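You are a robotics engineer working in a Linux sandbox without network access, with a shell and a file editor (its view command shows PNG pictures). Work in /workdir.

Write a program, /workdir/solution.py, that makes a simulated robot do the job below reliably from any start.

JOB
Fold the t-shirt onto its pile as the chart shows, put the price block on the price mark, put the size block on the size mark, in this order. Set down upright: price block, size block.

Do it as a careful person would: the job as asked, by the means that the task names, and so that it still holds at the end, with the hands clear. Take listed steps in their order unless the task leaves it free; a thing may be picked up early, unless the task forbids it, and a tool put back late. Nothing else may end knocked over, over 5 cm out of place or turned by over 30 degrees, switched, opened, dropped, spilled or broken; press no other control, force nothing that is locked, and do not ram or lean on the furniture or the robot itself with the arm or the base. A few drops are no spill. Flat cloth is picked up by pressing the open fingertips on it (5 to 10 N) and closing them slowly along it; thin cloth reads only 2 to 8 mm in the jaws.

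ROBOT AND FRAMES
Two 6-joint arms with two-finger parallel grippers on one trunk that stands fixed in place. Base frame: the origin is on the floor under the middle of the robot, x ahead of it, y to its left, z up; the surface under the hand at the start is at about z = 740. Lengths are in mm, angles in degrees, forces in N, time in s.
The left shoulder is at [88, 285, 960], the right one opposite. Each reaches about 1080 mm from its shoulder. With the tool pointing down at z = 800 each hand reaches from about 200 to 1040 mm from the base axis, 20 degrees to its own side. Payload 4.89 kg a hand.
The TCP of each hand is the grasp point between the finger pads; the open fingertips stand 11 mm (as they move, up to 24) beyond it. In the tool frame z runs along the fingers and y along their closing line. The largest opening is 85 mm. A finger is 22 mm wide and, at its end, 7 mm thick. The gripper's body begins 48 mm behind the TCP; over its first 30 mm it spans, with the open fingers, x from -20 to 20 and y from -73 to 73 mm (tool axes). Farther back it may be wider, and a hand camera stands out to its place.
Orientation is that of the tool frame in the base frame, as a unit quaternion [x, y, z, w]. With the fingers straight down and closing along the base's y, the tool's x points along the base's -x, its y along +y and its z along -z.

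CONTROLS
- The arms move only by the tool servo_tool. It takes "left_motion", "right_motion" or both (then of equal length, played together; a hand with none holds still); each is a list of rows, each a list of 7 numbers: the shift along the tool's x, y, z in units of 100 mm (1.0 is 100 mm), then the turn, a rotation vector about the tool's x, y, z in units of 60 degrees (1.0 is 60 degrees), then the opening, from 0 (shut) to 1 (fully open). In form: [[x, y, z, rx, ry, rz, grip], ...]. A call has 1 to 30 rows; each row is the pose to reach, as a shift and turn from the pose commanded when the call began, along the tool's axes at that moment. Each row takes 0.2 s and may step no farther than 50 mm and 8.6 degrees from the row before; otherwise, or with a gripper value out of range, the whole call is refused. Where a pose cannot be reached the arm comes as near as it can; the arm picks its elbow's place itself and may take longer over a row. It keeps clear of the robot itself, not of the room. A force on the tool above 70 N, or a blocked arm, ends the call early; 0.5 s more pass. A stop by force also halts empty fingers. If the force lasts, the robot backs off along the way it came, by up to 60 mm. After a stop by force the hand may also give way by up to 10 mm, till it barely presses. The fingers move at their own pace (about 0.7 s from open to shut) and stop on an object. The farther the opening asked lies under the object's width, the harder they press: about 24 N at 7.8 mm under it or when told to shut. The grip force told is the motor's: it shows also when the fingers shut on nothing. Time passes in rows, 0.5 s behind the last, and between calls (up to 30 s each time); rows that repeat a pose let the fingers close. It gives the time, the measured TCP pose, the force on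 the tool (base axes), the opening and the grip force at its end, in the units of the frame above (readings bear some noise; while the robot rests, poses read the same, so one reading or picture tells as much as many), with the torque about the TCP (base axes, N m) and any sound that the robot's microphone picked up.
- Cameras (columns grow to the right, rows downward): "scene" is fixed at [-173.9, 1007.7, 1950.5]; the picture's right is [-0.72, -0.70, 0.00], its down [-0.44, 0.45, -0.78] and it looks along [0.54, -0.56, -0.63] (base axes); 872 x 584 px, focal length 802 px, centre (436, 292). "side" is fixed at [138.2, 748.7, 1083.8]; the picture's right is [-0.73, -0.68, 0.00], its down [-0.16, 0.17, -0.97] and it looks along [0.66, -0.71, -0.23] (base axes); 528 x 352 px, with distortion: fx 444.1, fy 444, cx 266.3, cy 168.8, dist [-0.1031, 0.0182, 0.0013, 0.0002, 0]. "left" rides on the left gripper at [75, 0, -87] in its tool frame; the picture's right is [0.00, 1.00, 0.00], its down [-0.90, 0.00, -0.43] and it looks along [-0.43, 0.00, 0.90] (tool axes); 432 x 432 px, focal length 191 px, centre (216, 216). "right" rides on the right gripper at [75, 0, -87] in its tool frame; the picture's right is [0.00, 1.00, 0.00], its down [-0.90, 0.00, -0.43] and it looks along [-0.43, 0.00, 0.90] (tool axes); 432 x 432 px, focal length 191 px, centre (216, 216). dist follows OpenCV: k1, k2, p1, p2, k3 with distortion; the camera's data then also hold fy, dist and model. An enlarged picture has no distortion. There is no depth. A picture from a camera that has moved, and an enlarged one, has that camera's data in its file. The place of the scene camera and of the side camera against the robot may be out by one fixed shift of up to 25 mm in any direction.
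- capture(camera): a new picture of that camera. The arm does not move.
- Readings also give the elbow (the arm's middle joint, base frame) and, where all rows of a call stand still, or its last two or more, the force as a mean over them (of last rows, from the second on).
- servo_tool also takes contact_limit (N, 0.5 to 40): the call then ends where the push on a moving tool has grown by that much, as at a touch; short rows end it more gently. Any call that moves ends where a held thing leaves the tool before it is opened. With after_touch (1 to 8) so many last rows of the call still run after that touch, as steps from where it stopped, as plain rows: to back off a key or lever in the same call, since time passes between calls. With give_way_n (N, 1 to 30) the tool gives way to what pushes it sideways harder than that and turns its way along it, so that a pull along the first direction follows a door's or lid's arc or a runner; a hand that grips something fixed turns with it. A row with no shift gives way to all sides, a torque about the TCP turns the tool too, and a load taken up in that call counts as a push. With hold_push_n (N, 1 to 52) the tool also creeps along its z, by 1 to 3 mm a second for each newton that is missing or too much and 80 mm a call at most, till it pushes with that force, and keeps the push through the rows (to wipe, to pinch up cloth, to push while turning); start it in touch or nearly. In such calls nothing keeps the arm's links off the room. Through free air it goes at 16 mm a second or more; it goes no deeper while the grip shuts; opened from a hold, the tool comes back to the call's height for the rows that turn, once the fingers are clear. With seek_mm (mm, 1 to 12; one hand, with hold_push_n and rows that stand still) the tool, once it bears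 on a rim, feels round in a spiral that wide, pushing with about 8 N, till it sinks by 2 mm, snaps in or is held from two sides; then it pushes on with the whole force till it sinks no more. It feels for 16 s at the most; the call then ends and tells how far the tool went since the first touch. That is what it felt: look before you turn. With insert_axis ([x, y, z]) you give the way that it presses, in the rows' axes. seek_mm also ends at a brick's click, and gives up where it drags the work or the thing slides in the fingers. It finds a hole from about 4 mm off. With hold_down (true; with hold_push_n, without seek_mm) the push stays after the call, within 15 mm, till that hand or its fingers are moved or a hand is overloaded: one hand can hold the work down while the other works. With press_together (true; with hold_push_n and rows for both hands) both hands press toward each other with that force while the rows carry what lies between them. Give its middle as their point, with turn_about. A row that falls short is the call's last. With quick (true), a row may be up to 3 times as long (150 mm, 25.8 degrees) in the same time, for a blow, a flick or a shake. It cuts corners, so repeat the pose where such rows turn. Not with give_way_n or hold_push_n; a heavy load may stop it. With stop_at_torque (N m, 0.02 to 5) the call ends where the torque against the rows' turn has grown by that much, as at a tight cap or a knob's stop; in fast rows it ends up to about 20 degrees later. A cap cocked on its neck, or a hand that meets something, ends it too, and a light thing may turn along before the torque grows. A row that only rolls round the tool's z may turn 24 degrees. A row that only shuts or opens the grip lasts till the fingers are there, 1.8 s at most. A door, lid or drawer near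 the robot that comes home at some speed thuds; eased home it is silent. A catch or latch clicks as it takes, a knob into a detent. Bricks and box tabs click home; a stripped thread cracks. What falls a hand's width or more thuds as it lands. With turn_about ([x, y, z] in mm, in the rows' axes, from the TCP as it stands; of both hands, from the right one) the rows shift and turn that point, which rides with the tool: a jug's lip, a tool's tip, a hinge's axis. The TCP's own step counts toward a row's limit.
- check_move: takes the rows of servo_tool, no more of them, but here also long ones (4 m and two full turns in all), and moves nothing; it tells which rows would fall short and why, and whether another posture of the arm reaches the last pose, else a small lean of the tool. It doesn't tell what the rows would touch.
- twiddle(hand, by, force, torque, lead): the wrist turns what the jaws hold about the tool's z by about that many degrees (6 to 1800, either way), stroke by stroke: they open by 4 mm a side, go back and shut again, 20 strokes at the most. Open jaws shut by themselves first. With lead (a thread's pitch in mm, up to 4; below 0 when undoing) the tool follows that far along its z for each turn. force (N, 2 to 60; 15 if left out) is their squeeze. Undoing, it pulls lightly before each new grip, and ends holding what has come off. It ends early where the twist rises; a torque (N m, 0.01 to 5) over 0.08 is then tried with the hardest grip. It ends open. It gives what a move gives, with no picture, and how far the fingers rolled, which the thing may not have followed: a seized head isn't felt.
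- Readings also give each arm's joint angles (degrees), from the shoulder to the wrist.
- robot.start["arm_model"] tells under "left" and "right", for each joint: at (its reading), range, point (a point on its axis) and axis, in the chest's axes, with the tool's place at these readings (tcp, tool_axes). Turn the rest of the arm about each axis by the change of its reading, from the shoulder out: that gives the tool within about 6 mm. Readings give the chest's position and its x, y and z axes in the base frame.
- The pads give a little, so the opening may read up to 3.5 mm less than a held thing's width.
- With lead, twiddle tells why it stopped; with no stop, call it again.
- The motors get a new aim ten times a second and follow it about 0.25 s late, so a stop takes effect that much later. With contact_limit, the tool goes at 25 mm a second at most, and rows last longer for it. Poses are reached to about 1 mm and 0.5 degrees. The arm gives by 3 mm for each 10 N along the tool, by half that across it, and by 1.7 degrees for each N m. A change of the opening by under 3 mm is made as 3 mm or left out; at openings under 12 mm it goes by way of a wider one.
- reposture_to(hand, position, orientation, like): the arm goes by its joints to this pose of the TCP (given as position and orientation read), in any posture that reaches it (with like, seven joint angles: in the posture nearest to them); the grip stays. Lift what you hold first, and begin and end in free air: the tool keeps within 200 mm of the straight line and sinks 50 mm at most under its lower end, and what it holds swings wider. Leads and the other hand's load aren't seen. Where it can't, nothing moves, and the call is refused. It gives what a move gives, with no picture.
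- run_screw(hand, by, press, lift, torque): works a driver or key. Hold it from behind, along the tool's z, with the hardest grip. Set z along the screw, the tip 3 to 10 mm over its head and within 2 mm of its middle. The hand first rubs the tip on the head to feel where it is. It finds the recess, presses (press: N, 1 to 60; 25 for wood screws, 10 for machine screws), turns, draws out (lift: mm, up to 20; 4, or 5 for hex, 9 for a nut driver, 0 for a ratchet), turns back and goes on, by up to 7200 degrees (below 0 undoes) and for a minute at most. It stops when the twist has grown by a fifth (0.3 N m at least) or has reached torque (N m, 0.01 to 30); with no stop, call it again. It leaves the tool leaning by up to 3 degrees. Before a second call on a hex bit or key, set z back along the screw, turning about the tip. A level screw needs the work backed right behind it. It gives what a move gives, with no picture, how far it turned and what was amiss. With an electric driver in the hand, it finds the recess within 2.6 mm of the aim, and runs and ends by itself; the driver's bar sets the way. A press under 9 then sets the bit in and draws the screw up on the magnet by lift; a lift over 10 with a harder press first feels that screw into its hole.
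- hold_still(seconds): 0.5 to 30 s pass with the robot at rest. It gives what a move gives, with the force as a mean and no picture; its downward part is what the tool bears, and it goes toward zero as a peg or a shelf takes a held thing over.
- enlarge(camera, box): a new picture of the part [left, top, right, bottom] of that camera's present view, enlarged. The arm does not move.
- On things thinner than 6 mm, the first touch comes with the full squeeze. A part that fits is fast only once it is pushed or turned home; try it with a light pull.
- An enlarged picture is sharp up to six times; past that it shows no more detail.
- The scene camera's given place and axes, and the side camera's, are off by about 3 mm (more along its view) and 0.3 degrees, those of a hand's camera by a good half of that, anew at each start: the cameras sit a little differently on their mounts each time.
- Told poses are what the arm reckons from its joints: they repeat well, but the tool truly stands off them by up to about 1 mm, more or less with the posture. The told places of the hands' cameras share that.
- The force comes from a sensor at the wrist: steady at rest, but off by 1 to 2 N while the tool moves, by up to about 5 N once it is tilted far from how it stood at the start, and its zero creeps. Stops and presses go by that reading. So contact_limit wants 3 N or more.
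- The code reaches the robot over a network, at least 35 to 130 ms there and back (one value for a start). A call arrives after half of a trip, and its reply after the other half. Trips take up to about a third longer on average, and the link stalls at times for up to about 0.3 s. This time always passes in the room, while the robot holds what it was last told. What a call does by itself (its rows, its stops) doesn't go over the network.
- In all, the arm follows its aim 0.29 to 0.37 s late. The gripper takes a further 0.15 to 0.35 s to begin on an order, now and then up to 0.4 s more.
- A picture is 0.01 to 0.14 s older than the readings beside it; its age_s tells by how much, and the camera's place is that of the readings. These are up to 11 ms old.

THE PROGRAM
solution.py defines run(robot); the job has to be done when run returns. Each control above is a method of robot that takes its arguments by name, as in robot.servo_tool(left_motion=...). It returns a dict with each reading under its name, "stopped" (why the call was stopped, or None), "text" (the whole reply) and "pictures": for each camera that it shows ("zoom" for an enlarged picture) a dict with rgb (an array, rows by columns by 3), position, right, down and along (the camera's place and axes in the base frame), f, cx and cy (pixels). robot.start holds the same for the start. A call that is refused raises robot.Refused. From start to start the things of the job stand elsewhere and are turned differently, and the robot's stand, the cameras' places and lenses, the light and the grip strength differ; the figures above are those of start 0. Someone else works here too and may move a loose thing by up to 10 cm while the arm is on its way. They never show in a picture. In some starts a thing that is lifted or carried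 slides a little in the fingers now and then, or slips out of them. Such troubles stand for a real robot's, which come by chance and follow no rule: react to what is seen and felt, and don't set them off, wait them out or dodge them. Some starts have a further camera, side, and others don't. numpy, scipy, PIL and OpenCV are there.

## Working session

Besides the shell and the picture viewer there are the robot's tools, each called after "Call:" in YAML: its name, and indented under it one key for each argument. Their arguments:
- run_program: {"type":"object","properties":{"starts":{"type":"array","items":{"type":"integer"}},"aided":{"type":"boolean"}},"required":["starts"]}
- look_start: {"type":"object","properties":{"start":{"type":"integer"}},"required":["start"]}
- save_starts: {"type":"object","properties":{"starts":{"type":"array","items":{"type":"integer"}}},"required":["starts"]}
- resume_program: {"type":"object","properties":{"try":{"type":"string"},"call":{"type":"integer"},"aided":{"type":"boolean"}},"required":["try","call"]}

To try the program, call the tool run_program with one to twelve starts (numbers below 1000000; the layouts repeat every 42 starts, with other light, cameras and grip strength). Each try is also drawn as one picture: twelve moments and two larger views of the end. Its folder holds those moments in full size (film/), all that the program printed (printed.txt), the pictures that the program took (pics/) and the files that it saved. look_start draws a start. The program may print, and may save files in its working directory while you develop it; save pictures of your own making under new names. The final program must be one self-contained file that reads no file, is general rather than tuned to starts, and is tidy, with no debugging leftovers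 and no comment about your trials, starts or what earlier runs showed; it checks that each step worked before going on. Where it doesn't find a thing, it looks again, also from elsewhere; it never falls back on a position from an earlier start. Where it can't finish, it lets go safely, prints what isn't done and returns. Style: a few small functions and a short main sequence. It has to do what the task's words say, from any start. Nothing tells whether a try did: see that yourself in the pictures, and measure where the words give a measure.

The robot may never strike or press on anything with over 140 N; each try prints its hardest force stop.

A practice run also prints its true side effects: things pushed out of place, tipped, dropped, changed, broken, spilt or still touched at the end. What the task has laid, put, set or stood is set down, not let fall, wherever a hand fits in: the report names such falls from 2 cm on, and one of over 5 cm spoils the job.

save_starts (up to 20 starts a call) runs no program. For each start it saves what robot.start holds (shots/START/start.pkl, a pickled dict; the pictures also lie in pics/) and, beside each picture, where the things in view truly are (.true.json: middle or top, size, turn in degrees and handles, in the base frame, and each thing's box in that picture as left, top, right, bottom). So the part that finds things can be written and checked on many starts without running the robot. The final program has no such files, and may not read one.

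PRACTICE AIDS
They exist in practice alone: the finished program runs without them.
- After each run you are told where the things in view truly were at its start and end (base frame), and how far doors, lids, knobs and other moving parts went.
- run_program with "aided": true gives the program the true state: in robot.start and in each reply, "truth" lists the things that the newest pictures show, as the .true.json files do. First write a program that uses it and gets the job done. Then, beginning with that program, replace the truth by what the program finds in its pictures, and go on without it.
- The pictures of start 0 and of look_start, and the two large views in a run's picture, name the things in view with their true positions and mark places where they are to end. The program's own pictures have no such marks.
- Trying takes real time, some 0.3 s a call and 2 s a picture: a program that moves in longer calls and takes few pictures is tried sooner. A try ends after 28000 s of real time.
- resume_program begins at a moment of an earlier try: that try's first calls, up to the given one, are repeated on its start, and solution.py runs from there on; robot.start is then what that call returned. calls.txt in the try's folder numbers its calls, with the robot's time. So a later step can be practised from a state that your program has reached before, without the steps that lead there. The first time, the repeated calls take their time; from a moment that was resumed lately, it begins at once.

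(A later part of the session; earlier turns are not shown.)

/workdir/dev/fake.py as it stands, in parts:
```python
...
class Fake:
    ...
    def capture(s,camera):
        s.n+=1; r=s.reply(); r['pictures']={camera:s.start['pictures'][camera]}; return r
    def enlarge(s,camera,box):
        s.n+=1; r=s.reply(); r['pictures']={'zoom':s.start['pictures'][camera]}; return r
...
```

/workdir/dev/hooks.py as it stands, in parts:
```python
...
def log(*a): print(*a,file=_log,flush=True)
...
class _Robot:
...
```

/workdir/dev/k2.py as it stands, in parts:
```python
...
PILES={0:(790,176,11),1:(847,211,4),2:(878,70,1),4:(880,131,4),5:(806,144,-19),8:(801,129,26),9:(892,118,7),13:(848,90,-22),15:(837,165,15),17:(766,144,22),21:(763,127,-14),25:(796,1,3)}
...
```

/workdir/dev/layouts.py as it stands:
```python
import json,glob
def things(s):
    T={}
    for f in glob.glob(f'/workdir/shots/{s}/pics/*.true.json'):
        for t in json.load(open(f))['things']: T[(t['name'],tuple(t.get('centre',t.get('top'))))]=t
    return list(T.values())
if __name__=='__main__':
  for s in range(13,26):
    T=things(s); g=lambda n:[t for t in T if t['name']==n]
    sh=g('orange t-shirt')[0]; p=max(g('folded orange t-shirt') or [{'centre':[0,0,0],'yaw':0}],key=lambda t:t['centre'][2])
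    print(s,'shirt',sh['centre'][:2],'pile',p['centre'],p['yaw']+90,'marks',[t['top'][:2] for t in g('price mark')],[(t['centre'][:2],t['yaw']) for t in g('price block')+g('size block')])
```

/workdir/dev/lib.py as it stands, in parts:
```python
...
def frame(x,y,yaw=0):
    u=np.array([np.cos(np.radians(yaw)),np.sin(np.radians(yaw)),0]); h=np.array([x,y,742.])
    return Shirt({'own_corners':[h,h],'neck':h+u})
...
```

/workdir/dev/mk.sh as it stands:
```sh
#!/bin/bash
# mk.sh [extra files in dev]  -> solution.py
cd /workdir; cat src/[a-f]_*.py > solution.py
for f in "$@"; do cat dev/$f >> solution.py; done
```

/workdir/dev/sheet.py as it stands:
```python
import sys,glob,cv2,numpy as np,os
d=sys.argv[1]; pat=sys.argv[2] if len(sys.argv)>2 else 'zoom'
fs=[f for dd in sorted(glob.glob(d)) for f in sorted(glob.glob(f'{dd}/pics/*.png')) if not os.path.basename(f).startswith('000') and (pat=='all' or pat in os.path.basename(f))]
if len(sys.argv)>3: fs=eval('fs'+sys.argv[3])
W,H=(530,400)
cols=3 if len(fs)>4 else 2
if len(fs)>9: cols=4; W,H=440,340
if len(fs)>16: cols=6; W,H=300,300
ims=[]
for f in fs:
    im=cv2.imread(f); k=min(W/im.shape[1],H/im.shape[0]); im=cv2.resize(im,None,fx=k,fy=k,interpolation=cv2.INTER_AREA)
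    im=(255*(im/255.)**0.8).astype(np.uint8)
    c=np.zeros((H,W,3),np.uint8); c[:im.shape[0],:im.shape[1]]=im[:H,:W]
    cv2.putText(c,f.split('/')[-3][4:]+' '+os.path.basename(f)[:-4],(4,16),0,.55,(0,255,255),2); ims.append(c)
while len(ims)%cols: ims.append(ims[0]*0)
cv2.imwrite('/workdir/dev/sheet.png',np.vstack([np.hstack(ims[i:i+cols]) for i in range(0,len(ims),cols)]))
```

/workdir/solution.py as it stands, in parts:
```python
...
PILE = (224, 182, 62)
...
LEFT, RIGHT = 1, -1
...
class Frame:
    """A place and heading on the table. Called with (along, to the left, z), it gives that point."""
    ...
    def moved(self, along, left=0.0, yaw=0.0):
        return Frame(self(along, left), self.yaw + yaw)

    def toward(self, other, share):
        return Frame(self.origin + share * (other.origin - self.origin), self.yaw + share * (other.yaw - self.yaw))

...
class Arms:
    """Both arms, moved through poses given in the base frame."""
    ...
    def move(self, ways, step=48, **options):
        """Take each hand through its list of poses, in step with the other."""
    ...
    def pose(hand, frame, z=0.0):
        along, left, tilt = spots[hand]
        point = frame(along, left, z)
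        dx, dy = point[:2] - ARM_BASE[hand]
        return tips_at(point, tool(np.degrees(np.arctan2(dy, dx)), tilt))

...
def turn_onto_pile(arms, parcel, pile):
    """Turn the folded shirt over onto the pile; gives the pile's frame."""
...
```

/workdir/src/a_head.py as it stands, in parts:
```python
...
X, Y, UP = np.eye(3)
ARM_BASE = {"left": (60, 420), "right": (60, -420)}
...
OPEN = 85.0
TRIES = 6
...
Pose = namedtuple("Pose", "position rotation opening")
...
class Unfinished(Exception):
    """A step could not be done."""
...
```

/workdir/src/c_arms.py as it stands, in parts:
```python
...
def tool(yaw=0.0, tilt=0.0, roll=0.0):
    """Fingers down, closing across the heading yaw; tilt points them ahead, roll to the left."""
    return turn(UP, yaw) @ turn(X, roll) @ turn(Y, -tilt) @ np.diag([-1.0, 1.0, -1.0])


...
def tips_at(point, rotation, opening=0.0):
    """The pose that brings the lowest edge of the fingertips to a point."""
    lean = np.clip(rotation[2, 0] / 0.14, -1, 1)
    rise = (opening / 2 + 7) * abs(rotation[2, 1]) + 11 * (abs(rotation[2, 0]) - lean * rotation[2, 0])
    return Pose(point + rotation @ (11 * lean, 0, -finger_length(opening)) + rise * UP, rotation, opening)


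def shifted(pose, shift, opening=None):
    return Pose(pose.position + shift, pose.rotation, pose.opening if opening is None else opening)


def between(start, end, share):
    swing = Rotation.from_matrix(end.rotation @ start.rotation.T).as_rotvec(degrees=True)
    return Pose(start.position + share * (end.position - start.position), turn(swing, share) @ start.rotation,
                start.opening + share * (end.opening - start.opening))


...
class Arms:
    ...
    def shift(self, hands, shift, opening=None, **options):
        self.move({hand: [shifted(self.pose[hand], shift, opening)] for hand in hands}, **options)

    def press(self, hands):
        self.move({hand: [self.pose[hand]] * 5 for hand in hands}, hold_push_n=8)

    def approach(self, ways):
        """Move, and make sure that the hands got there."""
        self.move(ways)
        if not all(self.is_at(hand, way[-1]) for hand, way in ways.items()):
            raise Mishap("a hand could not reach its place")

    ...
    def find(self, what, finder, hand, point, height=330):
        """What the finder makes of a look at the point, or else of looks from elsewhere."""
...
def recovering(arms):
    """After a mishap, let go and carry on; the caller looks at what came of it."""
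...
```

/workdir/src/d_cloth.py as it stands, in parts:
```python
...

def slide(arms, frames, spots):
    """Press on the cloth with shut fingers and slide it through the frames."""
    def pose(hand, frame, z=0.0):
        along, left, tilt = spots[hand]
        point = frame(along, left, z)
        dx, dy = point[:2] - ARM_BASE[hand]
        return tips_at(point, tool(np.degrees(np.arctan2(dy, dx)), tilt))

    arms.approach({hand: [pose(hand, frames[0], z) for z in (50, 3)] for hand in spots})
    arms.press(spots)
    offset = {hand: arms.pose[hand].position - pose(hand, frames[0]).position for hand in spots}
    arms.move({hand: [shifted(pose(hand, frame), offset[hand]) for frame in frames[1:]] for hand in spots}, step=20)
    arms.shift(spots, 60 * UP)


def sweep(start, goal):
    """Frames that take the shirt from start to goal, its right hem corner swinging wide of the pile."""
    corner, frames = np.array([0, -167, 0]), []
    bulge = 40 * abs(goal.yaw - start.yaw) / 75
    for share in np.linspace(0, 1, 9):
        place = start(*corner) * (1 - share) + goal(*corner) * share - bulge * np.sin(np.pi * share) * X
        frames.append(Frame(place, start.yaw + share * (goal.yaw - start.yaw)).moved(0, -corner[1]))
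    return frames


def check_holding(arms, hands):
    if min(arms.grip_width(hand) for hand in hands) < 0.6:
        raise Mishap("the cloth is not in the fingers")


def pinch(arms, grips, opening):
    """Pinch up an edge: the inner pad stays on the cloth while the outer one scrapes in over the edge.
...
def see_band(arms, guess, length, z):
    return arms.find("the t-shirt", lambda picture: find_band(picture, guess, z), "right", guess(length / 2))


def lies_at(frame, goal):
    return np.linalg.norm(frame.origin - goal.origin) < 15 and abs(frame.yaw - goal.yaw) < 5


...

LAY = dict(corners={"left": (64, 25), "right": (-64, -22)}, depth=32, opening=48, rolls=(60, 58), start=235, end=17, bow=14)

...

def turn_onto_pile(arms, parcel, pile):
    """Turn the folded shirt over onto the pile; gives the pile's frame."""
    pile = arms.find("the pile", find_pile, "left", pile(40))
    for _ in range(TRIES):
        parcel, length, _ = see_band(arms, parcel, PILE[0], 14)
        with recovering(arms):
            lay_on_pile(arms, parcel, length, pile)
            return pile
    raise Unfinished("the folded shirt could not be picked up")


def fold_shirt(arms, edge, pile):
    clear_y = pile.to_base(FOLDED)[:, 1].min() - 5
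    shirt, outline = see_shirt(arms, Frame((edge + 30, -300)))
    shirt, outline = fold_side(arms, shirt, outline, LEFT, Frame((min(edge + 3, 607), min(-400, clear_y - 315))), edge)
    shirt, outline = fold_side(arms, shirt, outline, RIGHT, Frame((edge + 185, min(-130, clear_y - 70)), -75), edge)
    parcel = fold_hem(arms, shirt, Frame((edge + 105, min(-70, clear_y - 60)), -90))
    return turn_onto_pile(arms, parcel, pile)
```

```bash
cd /workdir; cut -c1-200 runs/025_start12/log.txt | sed -n 8,32p; python3 dev/sheet.py 'runs/025_start*' zoom
```

```text
   truth 780.0 [[649, -340, 755], [732, -339, 744], [637, -223, 751], [736, -246, 754]] [695.0, -329.0, 742.0]
[6] capture right
  > find_band (F(695,-125,-90.7) 216.0 181.4)
[7] enlarge right
[8] approach<pinch t=134 | l [ 632 -132  772] e[ 0.5 -1.3  3.9] F[ 1.3 -0.7  5.7] w48.0 f0.7 | r [ 757 -133  770] e[ 0.4 -1.1  2.1] F[-0.1 -0.9  3.5] w48.4 f0.6 
[9] press<pinch t=136 | l [ 633 -132  771] e[ 0.8 -1.4  3. ] F[ 0.8 -2.4  8.2] w48.7 f1.5 | r [ 757 -133  768] e[-0.1  0.2 -1.2] F[ 0.2 -1.6  7.7] w49.3 f1.2 
[10] pinch<lay_on_pile t=139 | l [ 632 -155  774] e[-0.1  1.   3.8] F[ 3.1 -0.4  9.7] w3.7 f21.2 | r [ 758 -158  772] e[ 0.9 -1.   3.5] F[-1.3 -2.8 11.2] w8.1 f14.8 
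[11] pinch<lay_on_pile t=141 | l [ 632 -155  779] e[-0.3  0.3 -4.7] F[ 1.6 -1.7  1.6] w3.7 f21.1 | r [ 756 -157  776] e[-1.1  1.4 -4.9] F[-0.1 -1.2 -0.3] w7.8 f14.3 
[12] carry<lay_on_pile t=144 | l [ 610 -111  997] e[ 0.4  0.2 -0.4] F[ 1.7 -2.7  1.5] w3.7 f20.4 | r [ 706 -194  996] e[-0.8  0.1 -0.7] F[ 0.2  1.1 -0.9] w7.8 f13.9 
[13] carry<lay_on_pile t=149 | l [ 888  189 1043] e[ 0.3 -0.3 -2.1] F[ 3.2 -2.2  1.7] w3.1 f20.7 | r [ 900   63 1045] e[-1.6  0.  -0.2] F[1.4 3.5 1.1] w7.1 f13.5 
[14] carry<lay_on_pile t=153 | l [672 165 828] e[ 0.4 -0.4 -1.9] F[ 3.5 -1.9  2.6] w3.1 f20.6 | r [686  39 830] e[0.9 0.4 0.5] F[1.8 3.4 1.8] w7.1 f13.1 
[15] carry<lay_on_pile t=155 | l [590 156 925] e[ 0.3 -0.1 -1.8] F[ 3.  -0.8  2. ] w24.5 f0.0 | r [604  30 927] e[-0.1  0.1  0.2] F[1.  3.5 1.1] w24.5 f0.2 
[16] make_way<look t=158 | r [ 600 -520  999] e[ 0.3 -0.1 -1.1] F[ 0.2  0.1 -0.3] w84.9 f0.1 
[17] make_way<look t=162 | l [ 797  139 1100] e[-1.   0.5 -0.1] F[-0.6 -0.4 -0.1] w85.2 f0.1 
   truth 839.0 [[870, 222, 752], [889, 74, 810], [802, 155, 814], [868, 173, 807]] [900.0, 106.0, 805.0]
[18] capture left
  > find_band (F(679,106,8.5) 232.3 208.0)
  pile fold end F(684,102,6.3)
[19] g<run t=165 | l [723 260 958] e[-1.   0.8  0.9] F[ 1.6 -0.9  0.5] w85.2 f0.1 
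[20] enlarge left
[21] make_way<g t=168 | l [ 810   40 1087] e[-0.4  1.1 -2.6] F[-0.1 -0.2 -0.7] w85.2 f0.0 
[22] enlarge left
[23] make_way<g t=170 | l [ 739  114 1090] e[-1.1  0.3 -0.1] F[ 0.7 -0.6 -0.1] w85.2 f0.1 
[24] enlarge left
[25] make_way<g t=171 | l [ 809  189 1090] e[-1.1  0.3 -0.5] F[ 0.1 -0.2 -0.5] w85.2 f0.0 
```

View /workdir/dev/sheet.png

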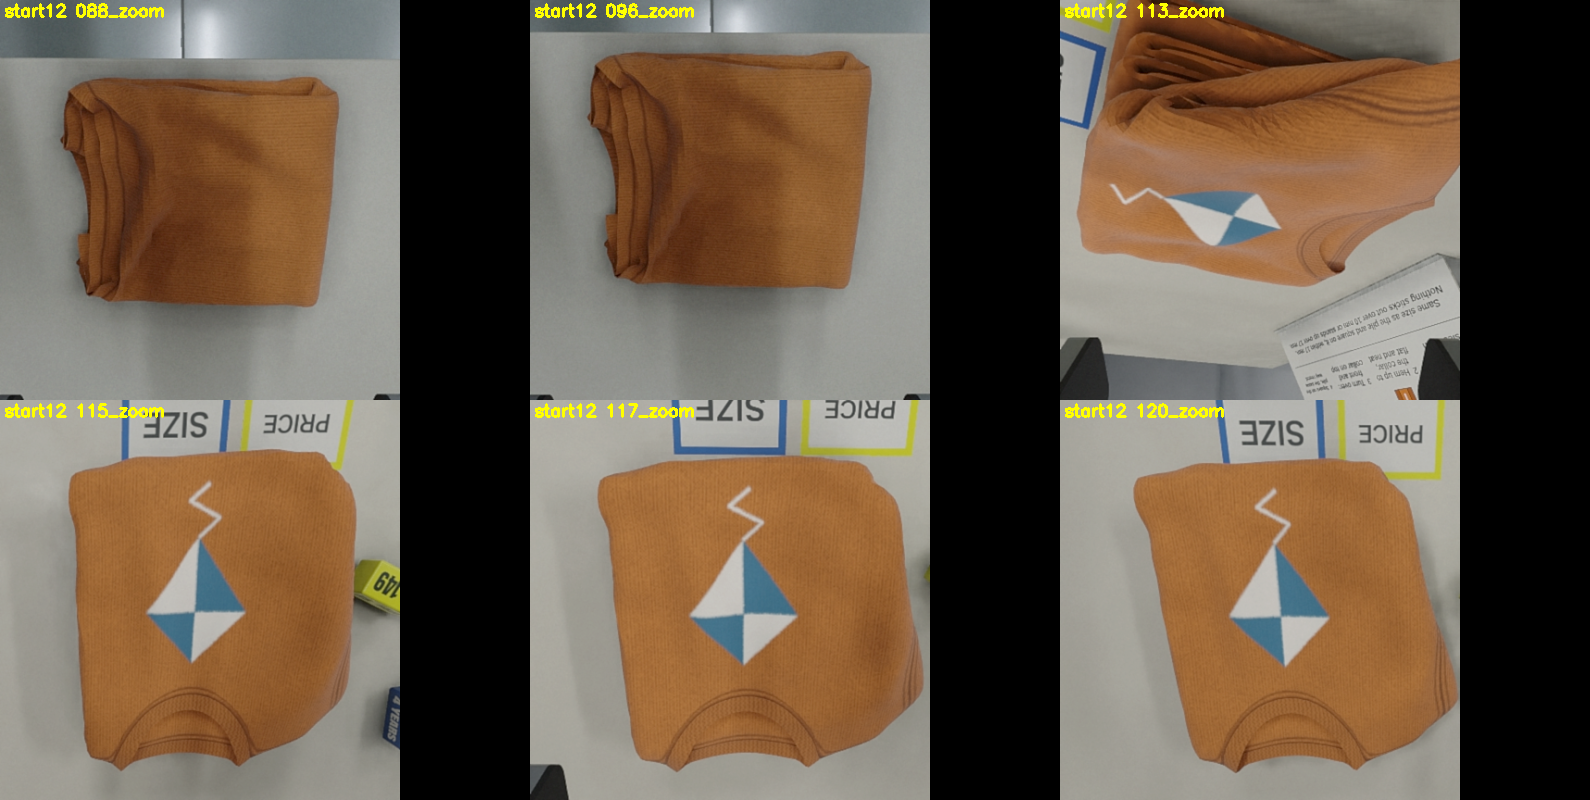

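```bash
cd /workdir && ls runs/024_start*/pics/000_side.png; cat runs/024_start12/pics/000_scene.json | tr -d ' \n' | cut -c1-400; cat >> dev/hooks.py <<'EOF'
import json as _json, os as _os
def _shot(arms,P,size=190,cams=('scene','side')):
    for c in cams:
        f=f'/workdir/runs/{_RUN}/pics/000_{c}.json'
        if c not in _CAM:
            try: _CAM[c]=arms.robot.capture(camera=c)['pictures'][c]
            except Exception: _CAM[c]=None
        p=_CAM[c]
        if p is None: continue
        d=np.array(P)-p['position']; z=d@p['along']; u=p['cx']+p['f']*(d@p['right'])/z; v=p['cy']+p['f']*(d@p['down'])/z; k=p['f']*size/z
        H,W=p['rgb'].shape[:2]
        arms.robot.enlarge(camera=c,box=[int(max(0,u-k)),int(max(0,v-k)),int(min(W,u+k)),int(min(H,v+k))])
_CAM={}; _RUN=''
def _mid(arms): return (arms.pose['left'].position+arms.pose['right'].position)/2
EOF
sed -i "/_RUN}\/pics/d" dev/hooks.py
cat > dev/x5.py <<'EOF'
_move=Arms.move
def _move2(s,ways,step=48,**o):
    if _sys._getframe(2).f_code.co_name=='lay_on_pile' and len(ways['left'])>=10 and SHOTS:
        n=len(ways['left']); cuts=[0,n] if n==12 else [0,7,n] if n==10 else [0,4,8,n]
        for a,b in zip(cuts,cuts[1:]):
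            _move(s,{h:w[a:b] for h,w in ways.items()},step,**o)
            if b!=15: m=_mid(s); _shot(s,[m[0],m[1],max(m[2]-110,830)])
    else: _move(s,ways,step,**o)
Arms.move=_move2
def run(robot):
    arms=Arms(_Robot(robot))
    turn_onto_pile(arms,Frame((710,-120),-90),Frame((820,130)))
    log('wall',round(_time.time()-_T0))
EOF
dev/mk.sh hooks.py x5.py; echo "SHOTS=1; LAY.update(corners={'left': (58, 25), 'right': (-64, -22)},depth=38,opening=54)" >> solution.py
```

```text
runs/024_start10/pics/000_side.png
runs/024_start12/pics/000_side.png
runs/024_start4/pics/000_side.png
runs/024_start6/pics/000_side.png
{"position":[697.2,-717.6,1511.3],"right":[0.9693,-0.246,0.0],"down":[-0.1626,-0.6406,-0.7505],"along":[0.1846,0.7274,-0.6609],"f":767.5,"cx":436.0,"cy":292.0,"age_s":0.027}
```

Call:
resume_program:
  try: "024_start12"
  call: 68
  aided: true

```text
start 12: the program ran to its end; ended at 173 s after 41 calls; force stops 0; side effects: none; picture: runs/026_start12/film.png
truly, at the start (base frame, mm): orange t-shirt middle [840.0, -269.0, 742.0], its own corners (two of the hem, then the upper outer ends) [[620.0, -451.0, 742.0], [598.0, -119.0, 742.0], [938.0, -9.0, 743.0], [972.0, -513.0, 743.0]], the middle of its top edge [1042.0, -255.0, 742.0], 100% lying open; price block middle [767.0, 283.0, 757.0], turned -113.0 degrees; price mark top [647.0, 190.0, 740.0], turned -90.0 degrees; size block middle [885.0, 335.0, 757.0], turned -173.0 degrees; size mark top [647.0, 95.0, 740.0], turned -90.0 degrees; folded orange t-shirt middle [795.0, 112.0, 792.0], turned -84.0 degrees; folded orange t-shirt middle [808.0, 116.0, 771.0], turned -83.0 degrees; folded orange t-shirt middle [801.0, 119.0, 750.0], turned -86.0 degrees
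truly, at the end (base frame, mm): orange t-shirt middle [781.0, 120.0, 814.0], its own corners (two of the hem, then the upper outer ends) [[864.0, 228.0, 771.0], [882.0, 69.0, 810.0], [800.0, 148.0, 815.0], [860.0, 144.0, 807.0]], the middle of its top edge [895.0, 96.0, 804.0], 30% lying open; price block middle [767.0, 283.0, 757.0], turned -113.0 degrees; price mark top [647.0, 190.0, 740.0], turned -90.0 degrees; size block middle [885.0, 335.0, 757.0], turned -173.0 degrees; size mark top [647.0, 95.0, 740.0], turned -90.0 degrees; folded orange t-shirt middle [795.0, 112.0, 792.0], turned -84.0 degrees; folded orange t-shirt middle [808.0, 116.0, 771.0], turned -83.0 degrees; folded orange t-shirt middle [801.0, 119.0, 750.0], turned -86.0 degrees
```

```bash
cd /workdir; grep "pinch<\|truth\|find_band" runs/026_start12/log.txt | cut -c1-200 ; python3 dev/sheet.py 'runs/026_start*' zoom '[2:-2]'
```

```text
   truth 780.0 [[649, -340, 755], [732, -339, 744], [637, -223, 751], [736, -246, 754]] [695.0, -329.0, 742.0]
   truth 780.0 [[649, -340, 755], [732, -339, 744], [637, -223, 751], [736, -246, 754]] [695.0, -329.0, 742.0]
  > find_band (F(695,-125,-90.6) 216.0 181.5)
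[10] pinch<lay_on_pile t=139 | l [ 640 -161  775] e[0.4 1.4 5.4] F[2.9 0.3 9.9] w7.1 f4.7 | r [ 757 -162  772] e[0.7 0.3 5. ] F[-1.   0.3 14.3] w8.4 f19.7 
[11] pinch<lay_on_pile t=140 | l [ 639 -161  778] e[-0.9 -0.1 -5.6] F[ 1.7 -1.8  2.3] w6.8 f3.3 | r [ 755 -162  775] e[-1.4 -0.4 -6.3] F[-0.2 -0.5  0.4] w7.8 f18.3 
   truth 933.0 [[632, -207, 748], [703, -232, 743], [640, -137, 813], [721, -195, 805]] [676.0, -208.0, 742.0]
   truth 933.0 [[632, -207, 748], [703, -232, 743], [640, -137, 813], [721, -195, 805]] [676.0, -208.0, 742.0]
   truth 843.0 [[864, 228, 771], [882, 69, 810], [800, 148, 815], [860, 144, 807]] [895.0, 96.0, 804.0]
  > find_band (F(675,106,7.3) 234.8 202.9)
```

View /workdir/dev/sheet.png

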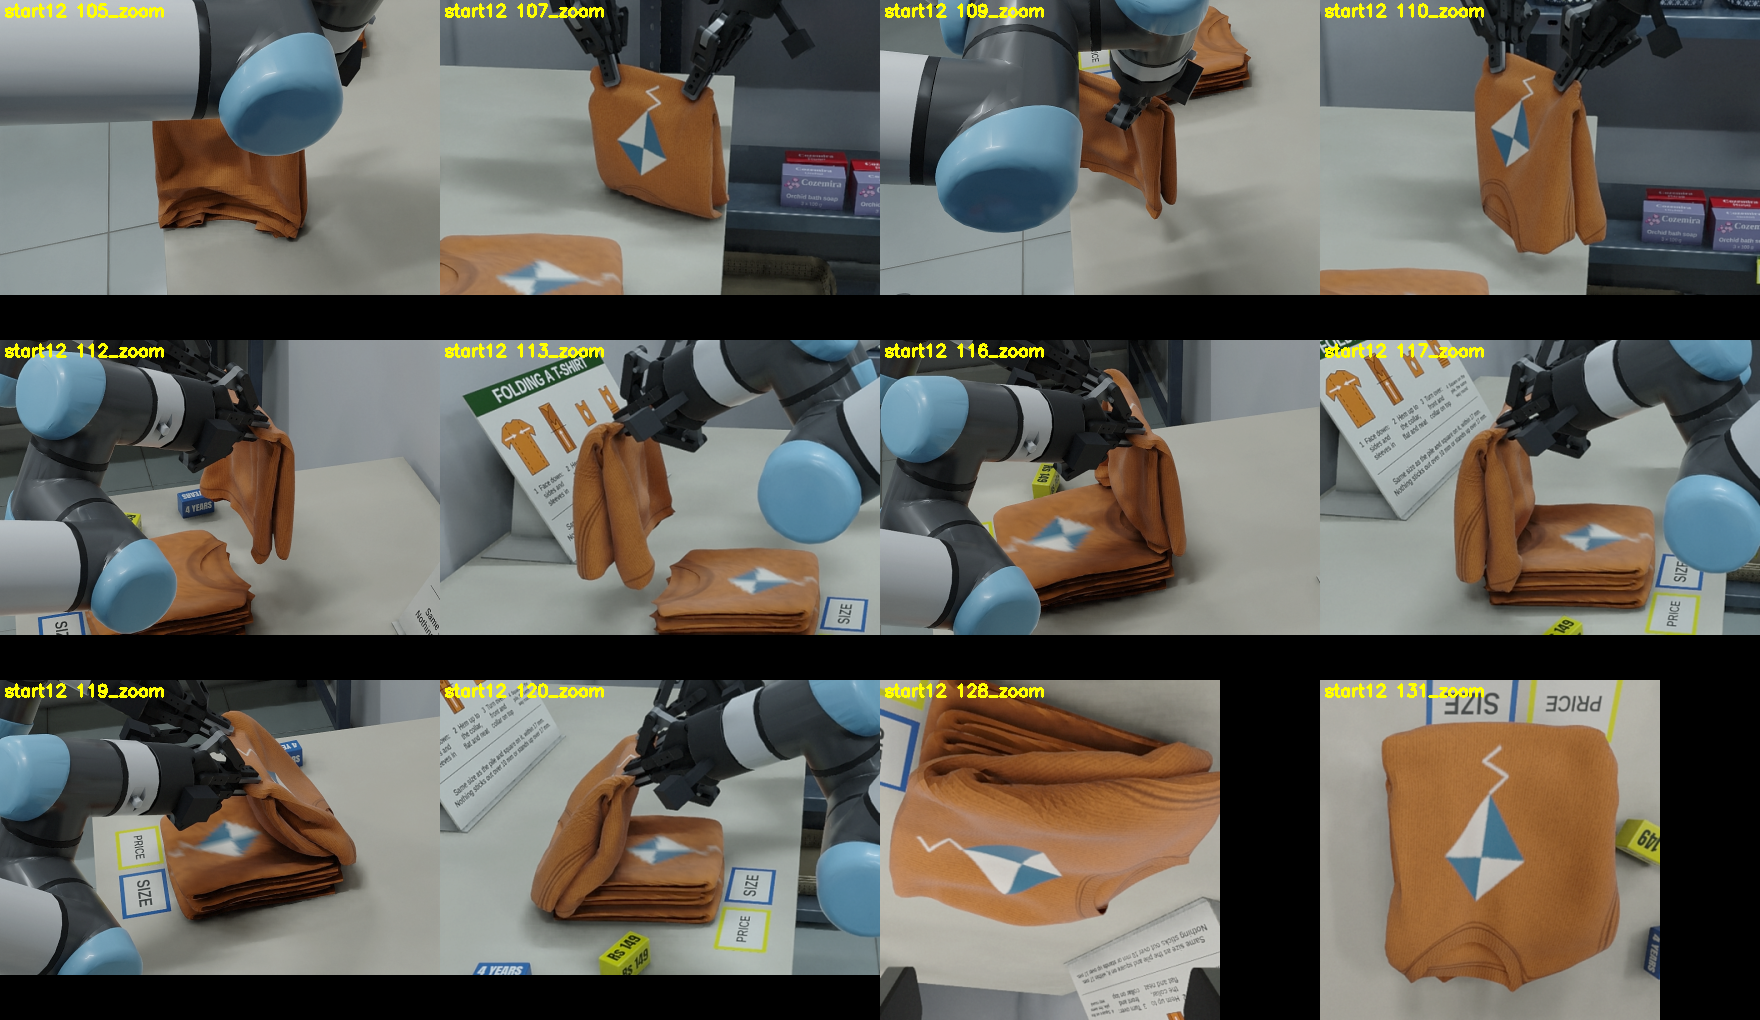

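```bash
cd /workdir/dev && cat > k4.py <<'EOF'
from k2 import *
import itertools
from multiprocessing import Pool
def margin(h,pile,left,tilt,roll,z=82,flip=0):
    "largest along (from pile centre) reachable"
    R=tool(pile.yaw-90,tilt,roll); q,_=ik(h,np.array([700,0,900.]),tool(0,20)); best=None
    p=tips_at(pile(-150,left,z),R)
    for t in np.linspace(0,1,6): b=between(Pose(np.array([700,0,900.]),tool(0,20),0),p,t); q,_=ik(h,b.position,b.rotation,q)
    for a in range(-150,200,10):
        p=tips_at(pile(a,left,z),R); q,e=ik(h,p.position,p.rotation,q,it=40)
        if e>1 or abs(q[2])<12: break
        best=a
    return best
def case(a):
    h,tilt,roll=a
    return a,[margin(h,Frame(PILES[n][:2],PILES[n][2]),64 if h=='left' else -64,tilt,roll) for n in PILES]
if __name__=='__main__':
    print(list(PILES))
    for r in Pool(4).map(case,[('left',t,r) for t in(0,25) for r in(0,25,45)]+[('right',t,r) for t in(-22,-40,-60) for r in(0,25,45,60)]): print(*r)
EOF
python3 k4.py
```

```text
[0, 1, 2, 4, 5, 8, 9, 13, 15, 17, 21, 25]
('left', 0, 0) [180, 120, 50, 70, 110, 190, 50, 50, 140, 190, 150, 110]
('left', 0, 25) [190, 190, 160, 180, 190, 190, 160, 160, 190, 190, 190, 190]
('left', 0, 45) [190, 190, 190, 190, 190, 190, 190, 190, 190, 190, 190, 190]
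('left', 25, 0) [190, 130, 80, 100, 100, 190, 90, 40, 180, 190, 150, 150]
('left', 25, 25) [190, 190, 180, 190, 190, 190, 190, 150, 190, 190, 190, 190]
('left', 25, 45) [190, 190, 190, 190, 190, 190, 190, 190, 190, 190, 190, 190]
('right', -22, 0) [30, -20, 30, -10, 140, 0, -20, 130, -20, 40, 180, 120]
('right', -22, 25) [130, 80, 120, 90, 190, 110, 80, 190, 90, 140, 190, 190]
('right', -22, 45) [180, 130, 180, 140, 190, 160, 130, 190, 140, 190, 190, 190]
('right', -22, 60) [190, 140, 190, 150, 190, 180, 140, 190, 150, 190, 190, 190]
('right', -40, 0) [60, 20, 50, 20, 190, 0, 0, 190, 0, 50, 190, 140]
('right', -40, 25) [140, 90, 130, 100, 190, 90, 80, 190, 80, 130, 190, 190]
('right', -40, 45) [170, 130, 170, 130, 190, 140, 120, 190, 120, 170, 190, 190]
('right', -40, 60) [180, 130, 180, 140, 190, 150, 120, 190, 130, 180, 190, 190]
('right', -60, 0) [70, 40, 70, 40, 190, -10, 10, 190, 10, 50, 190, 160]
('right', -60, 25) [120, 80, 120, 80, 190, 60, 60, 190, 70, 110, 190, 190]
('right', -60, 45) [140, 90, 130, 100, 190, 100, 80, 190, 80, 140, 190, 190]
('right', -60, 60) [130, 90, 130, 90, 190, 100, 70, 190, 80, 130, 190, 190]
```

```bash
cd /workdir && cp src/d_cloth.py dev/d_cloth_foldgrip.txt && python3 - <<'EOF'
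d=open('src/d_cloth.py').read()
old=d[d.index('LAY = dict'):d.index('def turn_onto_pile')]
d=d.replace(old,'''LAY = dict(corners={"left": (64, 30), "right": (-64, -15)}, depth=42, opening=48, roll=30, land=12, end=196, z=20)


def lay_on_pile(arms, parcel, length, pile):
    """Lift the folded shirt by the corners of its open end, and lay it face up, fold first, on the pile."""
    corners, depth, opening, roll, land, end, z_end = LAY.values()

    def carry(way, opening=0.0, step=48):
        arms.move({hand: [tips_at(frame(0, left, z), tool(frame.yaw - 90, tilt, roll), opening) for frame, z, roll in way]
                   for hand, (left, tilt) in corners.items()}, step)
        if not opening:
            check_holding(arms, corners)

    start, fold, hang = parcel.moved(length - depth, 0, 180), pile.moved(-PILE[0] / 2), length - 28
    pinch(arms, {hand: (start(0, left), start.yaw - 90, tilt, RIGHT) for hand, (left, tilt) in corners.items()}, opening)
    high, lifted = PILE[2] + hang + 25, start.moved(160, 30, -30)
    shares = np.linspace(0, 1, 11)[1:]
    carry([(start.toward(lifted, t * t), 6 + (hang + 20) * t, 0) for t in shares])
    carry([(lifted.toward(fold.moved(land), t), min(high, hang + 26 + 400 * t), 0) for t in (*shares, 1, 1)], step=25)
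    carry([(fold.moved(land + (end - land) * np.sin(t * np.pi / 2)),
            PILE[2] + z_end + (hang - z_end - 14) * np.cos(t * np.pi / 2), roll * t * t) for t in np.linspace(0, 1, 15)])
    away = ((0, 0), (0, 0), (0, 0), (8, 0), (16, 2), (24, 8), (24, 40), (0, 90))
    carry([(fold.moved(end + ahead), PILE[2] + z_end + z, roll) for ahead, z in away], 28)


''')
open('src/d_cloth.py','w').write(d)
EOF
python3 dev/fake2.py 0 1 2 4 5 8 9 11 13 15 17 19 21 25 2>&1 | cut -c1-120 | sed 's/|.*//' | grep -B1 "^  " | cut -c1-100
sed -i 's/\[0,7,n\] if n==10 else \[0,4,8,n\]/[0,n] if n==10 else [0,7,n]/; s/if b!=15: m=_mid(s); _shot(s,\[m\[0\],m\[1\],max(m\[2\]-110,830)\])/m=_mid(s); _shot(s,[m[0]-(40 if b==15 else 0),m[1],max(m[2]-110,830)])/' dev/x5.py; dev/mk.sh hooks.py x5.py; echo "SHOTS=1" >> solution.py
```

```text
start 1 time 166 calls 101 pile [847.0, 211.0] 4.0 edge 587.0 
     carry<lay_on_pile call 71: short {'right': 256} clear (50, 'fing', 'cam', 2)
     carry<lay_on_pile call 72: short {'right': 187} clear (56, 'fing', 'cam', 8)
--
start 4 time 166 calls 101 pile [880.0, 131.0] 4.0 edge 637.0 
     carry<lay_on_pile call 71: short {'right': 209} clear (46, 'fing', 'cam', 4)
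     carry<lay_on_pile call 72: short {'right': 75} clear (56, 'fing', 'cam', 6)
--
start 8 time 166 calls 101 pile [801.0, 129.0] 26.0 edge 587.0 
     carry<lay_on_pile call 71: short {'right': 81} clear (53, 'fing', 'cam', 7)
start 9 time 162 calls 101 pile [892.0, 118.0] 7.0 edge 587.0 
     carry<lay_on_pile call 71: short {'right': 254} clear (43, 'fing', 'cam', 3)
     carry<lay_on_pile call 72: short {'right': 184, 'right grip': 'low'} clear (55, 'fing', 'cam', 
start 11 time 169 calls 101 pile [807.0, 197.0] 7.0 edge 637.0 
     carry<lay_on_pile call 71: short {'right': 85} clear (54, 'fing', 'cam', 7)
--
start 15 time 166 calls 101 pile [837.0, 165.0] 15.0 edge 637.0 
     carry<lay_on_pile call 71: short {'right': 212} clear (43, 'fing', 'cam', 4)
     carry<lay_on_pile call 72: short {'right': 63} clear (56, 'fing', 'cam', 6)
--
start 25 time 160 calls 101 pile [796.0, 1.0] 3.0 edge 587.0 
     approach<pinch call 65: short {'left': 170} clear (46, 'fing', 'fing', 11)
     press<pinch call 66: short {'left': 221} clear (133, 'w3', 'fing', 0)
     pinch<lay_on_pile call 67: short {'left': 187, 'left w3': 'low'} clear (101, 'w3', 'cam', 3)
     pinch<lay_on_pile call 68: short {'left': 83, 'left w3': 'low'} clear (100, 'w3', 'cam', 0)
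```

Call:
resume_program:
  try: "024_start12"
  call: 68
  aided: true

```text
start 12: the program ran to its end; ended at 172 s after 37 calls; force stops 0; side effects: none; picture: runs/027_start12/film.png
truly, at the start (base frame, mm): orange t-shirt middle [840.0, -269.0, 742.0], its own corners (two of the hem, then the upper outer ends) [[620.0, -451.0, 742.0], [598.0, -119.0, 742.0], [938.0, -9.0, 743.0], [972.0, -513.0, 743.0]], the middle of its top edge [1042.0, -255.0, 742.0], 100% lying open; price block middle [767.0, 283.0, 757.0], turned -113.0 degrees; price mark top [647.0, 190.0, 740.0], turned -90.0 degrees; size block middle [885.0, 335.0, 757.0], turned -173.0 degrees; size mark top [647.0, 95.0, 740.0], turned -90.0 degrees; folded orange t-shirt middle [795.0, 112.0, 792.0], turned -84.0 degrees; folded orange t-shirt middle [808.0, 116.0, 771.0], turned -83.0 degrees; folded orange t-shirt middle [801.0, 119.0, 750.0], turned -86.0 degrees
truly, at the end (base frame, mm): orange t-shirt middle [734.0, 61.0, 786.0], its own corners (two of the hem, then the upper outer ends) [[903.0, 185.0, 821.0], [932.0, 94.0, 812.0], [642.0, 69.0, 756.0], [684.0, -22.0, 756.0]], the middle of its top edge [595.0, -40.0, 742.0], 44% lying open; price block middle [767.0, 283.0, 757.0], turned -113.0 degrees; price mark top [647.0, 190.0, 740.0], turned -90.0 degrees; size block middle [885.0, 335.0, 757.0], turned -173.0 degrees; size mark top [647.0, 95.0, 740.0], turned -90.0 degrees; folded orange t-shirt middle [795.0, 112.0, 792.0], turned -84.0 degrees; folded orange t-shirt middle [808.0, 116.0, 771.0], turned -83.0 degrees; folded orange t-shirt middle [801.0, 119.0, 750.0], turned -86.0 degrees
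```

```bash
cd /workdir; grep "pinch<\|truth\|find_band\|pile fold" runs/027_start12/log.txt | cut -c1-200 ; python3 dev/sheet.py 'runs/027_start*' zoom '[2:-1]'
```

```text
   truth 780.0 [[649, -340, 755], [732, -339, 744], [637, -223, 751], [736, -246, 754]] [695.0, -329.0, 742.0]
   truth 780.0 [[649, -340, 755], [732, -339, 744], [637, -223, 751], [736, -246, 754]] [695.0, -329.0, 742.0]
  > find_band (F(695,-125,-90.6) 216.0 181.8)
[10] pinch<lay_on_pile t=139 | l [ 632 -301  772] e[ 0.4 -1.   3.1] F[ 1.  -4.2 11.4] w4.7 f21.2 | r [ 754 -302  772] e[ 0.9 -1.2  4. ] F[ 0.8 -1.8  9.8] w5.6 f20.5 
[11] pinch<lay_on_pile t=140 | l [ 632 -299  774] e[ 0.4  1.9 -6.2] F[ 0.9 -2.3  1.9] w4.7 f21.1 | r [ 753 -301  776] e[-1.1  1.2 -5. ] F[ 0.1 -1.   0.8] w5.3 f20.6 
   truth 984.0 [[619, -115, 965], [699, -169, 953], [638, -225, 752], [736, -245, 757]] [696.0, -329.0, 742.0]
   truth 984.0 [[619, -115, 965], [699, -169, 953], [638, -225, 752], [736, -245, 757]] [696.0, -329.0, 742.0]
   truth 839.0 [[903, 185, 821], [932, 94, 812], [642, 69, 756], [684, -22, 756]] [595.0, -40.0, 742.0]
  > find_band (F(605,15,26.1) 346.1 168.5)
  pile fold end F(684,102,6.2)
```

View /workdir/dev/sheet.png

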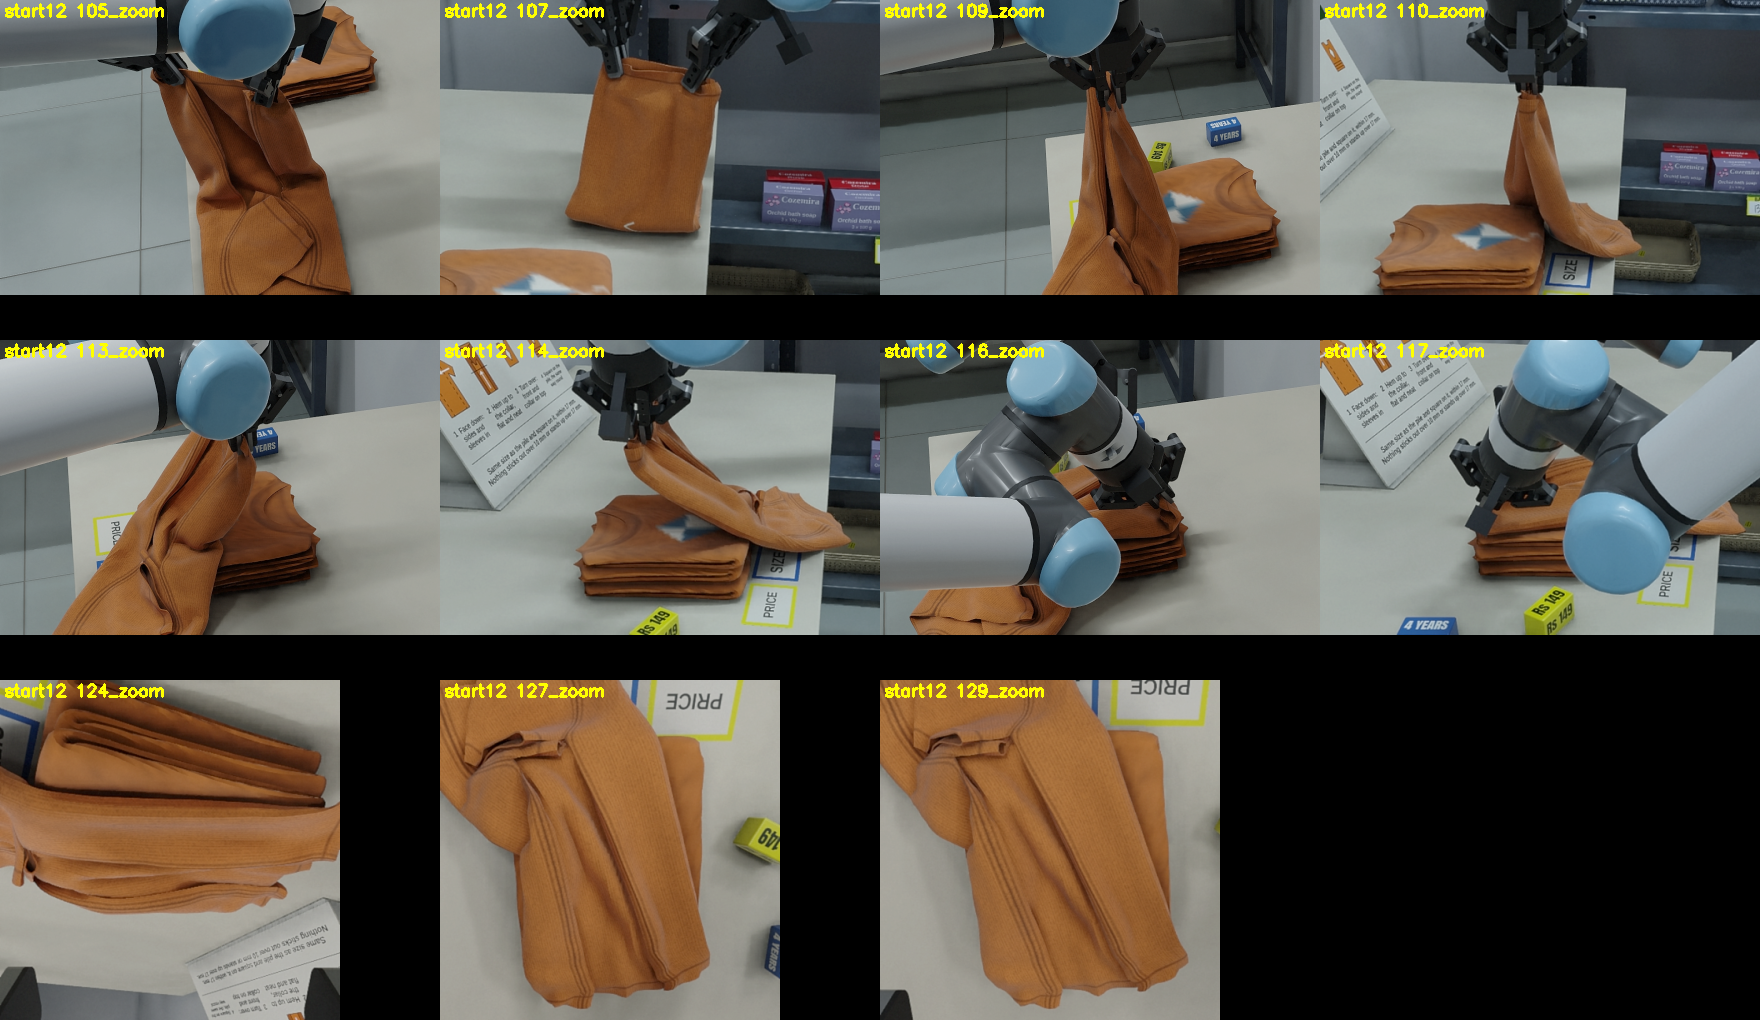

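```bash
cd /workdir && python3 - <<'EOF'
d=open('src/d_cloth.py').read()
old=d[d.index('def slide'):d.index('def sweep')]
d=d.replace(old,'''def slide(arms, frames, spots, thickness=3):
    """Press on the cloth and slide it through the frames: with two hands shut, or with one hand open."""
    def pose(hand, frame, z=0.0):
        along, left, tilt = spots[hand]
        point = frame(along, left, z)
        if len(spots) == 1:
            return tips_at(point, tool(frame.yaw + 180, tilt), OPEN)
        dx, dy = point[:2] - ARM_BASE[hand]
        return tips_at(point, tool(np.degrees(np.arctan2(dy, dx)), tilt))

    arms.approach({hand: [pose(hand, frames[0], thickness + z) for z in (47, 0)] for hand in spots})
    arms.press(spots)
    offset = {hand: arms.pose[hand].position - pose(hand, frames[0]).position for hand in spots}
    arms.move({hand: [shifted(pose(hand, frame), offset[hand]) for frame in frames[1:]] for hand in spots}, step=20)
    arms.shift(spots, 60 * UP)


''')
old=d[d.index('LAY = dict'):d.index('def fold_shirt')]
d=d.replace(old,'''LAY = dict(corners={"left": (64, 25), "right": (-64, -18)}, overhang=50, rolls=(80, 50, 45), land=12, end=182, z=14)


def turn_to_edge(arms, parcel, goal):
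    """Turn the folded shirt clear of the table's edge, and draw its open end out over that."""
    centre, turned = parcel.moved(100), goal.moved(10)
    frames = [centre.toward(turned, share).moved(-100) for share in np.linspace(0, 1, 7)]
    slide(arms, frames + [goal], {"right": (100, 0, 0)}, 12)


def lay_on_pile(arms, parcel, length, edge, pile):
    """Take the folded shirt by its overhanging corners, and lay it face up, fold first, on the pile."""
    corners, _, (roll0, roll1, roll2), land, end, z_end = LAY.values()

    def poses(way, opening=0.0):
        return {hand: [tips_at(frame(0, left, z), tool(frame.yaw - 90, tilt, roll))._replace(opening=opening)
                       for frame, z, roll in way] for hand, (left, tilt) in corners.items()}

    def carry(way, step=48):
        arms.move(poses(way), step)
        check_holding(arms, corners)

    inside = parcel.origin[0] - edge
    start, fold, hang = Frame(parcel(inside + 4)), pile.moved(-PILE[0] / 2), inside + 8
    arms.approach(poses([(start.moved(-70), 150, 50), (start.moved(-70), -8, roll0), (start, -8, roll0)], OPEN))
    arms.move(poses([(start, -2, roll0)], OPEN))
    carry([(start, -2, roll0)] * 8)
    high, lifted = PILE[2] + hang + 35, start.moved(inside - 40)
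    shares = np.linspace(0, 1, 11)[1:]
    carry([(start.toward(lifted, t * t), (hang + 20) * t, roll0 + (roll1 - roll0) * t) for t in shares])
    carry([(lifted.toward(fold.moved(land), t), min(high, hang + 20 + 400 * t), roll1) for t in (*shares, 1, 1)], step=25)
    carry([(fold.moved(land + (end - land) * np.sin(t * np.pi / 2)),
            PILE[2] + z_end + (hang - z_end - 14) * np.cos(t * np.pi / 2), roll1 + (roll2 - roll1) * t)
           for t in np.linspace(0, 1, 15)])
    away = ((0, 6), (0, 10), (0, 10), (0, 10), (15, 10), (30, 10), (45, 12), (50, 40), (20, 100))
    arms.move(poses([(fold.moved(end + ahead), PILE[2] + z_end + z, roll2) for ahead, z in away], 30))


def turn_onto_pile(arms, parcel, pile, edge, goal_y):
    """Turn the folded shirt over onto the pile; gives the pile's frame."""
    parcel, length, _ = see_band(arms, parcel, PILE[0], 14)
    goal = Frame((edge + length - LAY["overhang"], goal_y), -180)
    for _ in range(TRIES):
        with recovering(arms):
            if lies_at(parcel, goal):
                pile = arms.find("the pile", find_pile, "left", pile(40))
                lay_on_pile(arms, parcel, length, edge, pile)
                return pile
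            turn_to_edge(arms, parcel, goal)
        parcel = see_band(arms, goal, PILE[0], 14)[0]
    raise Unfinished("the folded shirt could not be picked up")


''')
d=d.replace("return turn_onto_pile(arms, parcel, pile)","return turn_onto_pile(arms, parcel, pile, edge, min(-150, clear_y - 150))")
open('src/d_cloth.py','w').write(d)
EOF
sed -i 's/Frame((820,130)))/Frame((820,130)),EDGE,-150)/' dev/x5.py
python3 dev/fake2.py 0 1 2 4 5 8 9 11 13 15 17 19 21 25 2>&1 | cut -c1-120 | sed 's/|.*//' | grep -B1 "^  " | cut -c1-120 | head -30
```

```text
start 0 time 173 calls 105 pile [790.0, 176.0] 11.0 edge 587.0 
     approach<lay_on_pile call 70: short {'right': 192} clear (7, 'fing', 'fing', 13)
     lay_on_pile<turn_onto_pile call 71: short {'right': 73} clear (32, 'fing', 'fing', 0)
     carry<lay_on_pile call 72: short {'right': 73} clear (69, 'w3', 'cam', 0)
     carry<lay_on_pile call 73: short {'right': 44} clear (57, 'w3', 'cam', 5)
start 1 time 175 calls 105 pile [847.0, 211.0] 4.0 edge 587.0 
     approach<lay_on_pile call 70: short {'right': 192} clear (7, 'fing', 'fing', 13)
     lay_on_pile<turn_onto_pile call 71: short {'right': 73} clear (32, 'fing', 'fing', 0)
     carry<lay_on_pile call 72: short {'right': 73} clear (69, 'w3', 'cam', 0)
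     carry<lay_on_pile call 73: short {'right': 44} clear (57, 'w3', 'cam', 5)
start 2 time 170 calls 105 pile [878.0, 70.0] 1.0 edge 587.0 
     approach<lay_on_pile call 70: short {'right': 216} clear (7, 'fing', 'fing', 13)
     lay_on_pile<turn_onto_pile call 71: short {'right': 83} clear (35, 'fing', 'fing', 0)
     carry<lay_on_pile call 72: short {'right': 83} clear (70, 'w3', 'cam', 0)
     carry<lay_on_pile call 73: short {'right': 53} clear (57, 'w3', 'cam', 5)
start 4 time 176 calls 105 pile [880.0, 131.0] 4.0 edge 637.0 
     approach<lay_on_pile call 70: short {'right': 101} clear (7, 'fing', 'fing', 13)
     lay_on_pile<turn_onto_pile call 71: short {'right': 19} clear (20, 'fing', 'fing', 0)
     carry<lay_on_pile call 72: short {'right': 19} clear (67, 'w3', 'cam', 0)
start 5 time 172 calls 105 pile [806.0, 144.0] -19.0 edge 587.0 
     approach<lay_on_pile call 70: short {'right': 192} clear (7, 'fing', 'fing', 13)
     lay_on_pile<turn_onto_pile call 71: short {'right': 73} clear (32, 'fing', 'fing', 0)
     carry<lay_on_pile call 72: short {'right': 73} clear (69, 'w3', 'cam', 0)
     carry<lay_on_pile call 73: short {'right': 44} clear (57, 'w3', 'cam', 5)
start 8 time 174 calls 105 pile [801.0, 129.0] 26.0 edge 587.0 
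     approach<lay_on_pile call 70: short {'right': 192} clear (7, 'fing', 'fing', 13)
     lay_on_pile<turn_onto_pile call 71: short {'right': 73} clear (32, 'fing', 'fing', 0)
     carry<lay_on_pile call 72: short {'right': 73} clear (69, 'w3', 'cam', 0)
     carry<lay_on_pile call 73: short {'right': 44} clear (57, 'w3', 'cam', 5)
start 9 time 172 calls 105 pile [892.0, 118.0] 7.0 edge 587.0 
```

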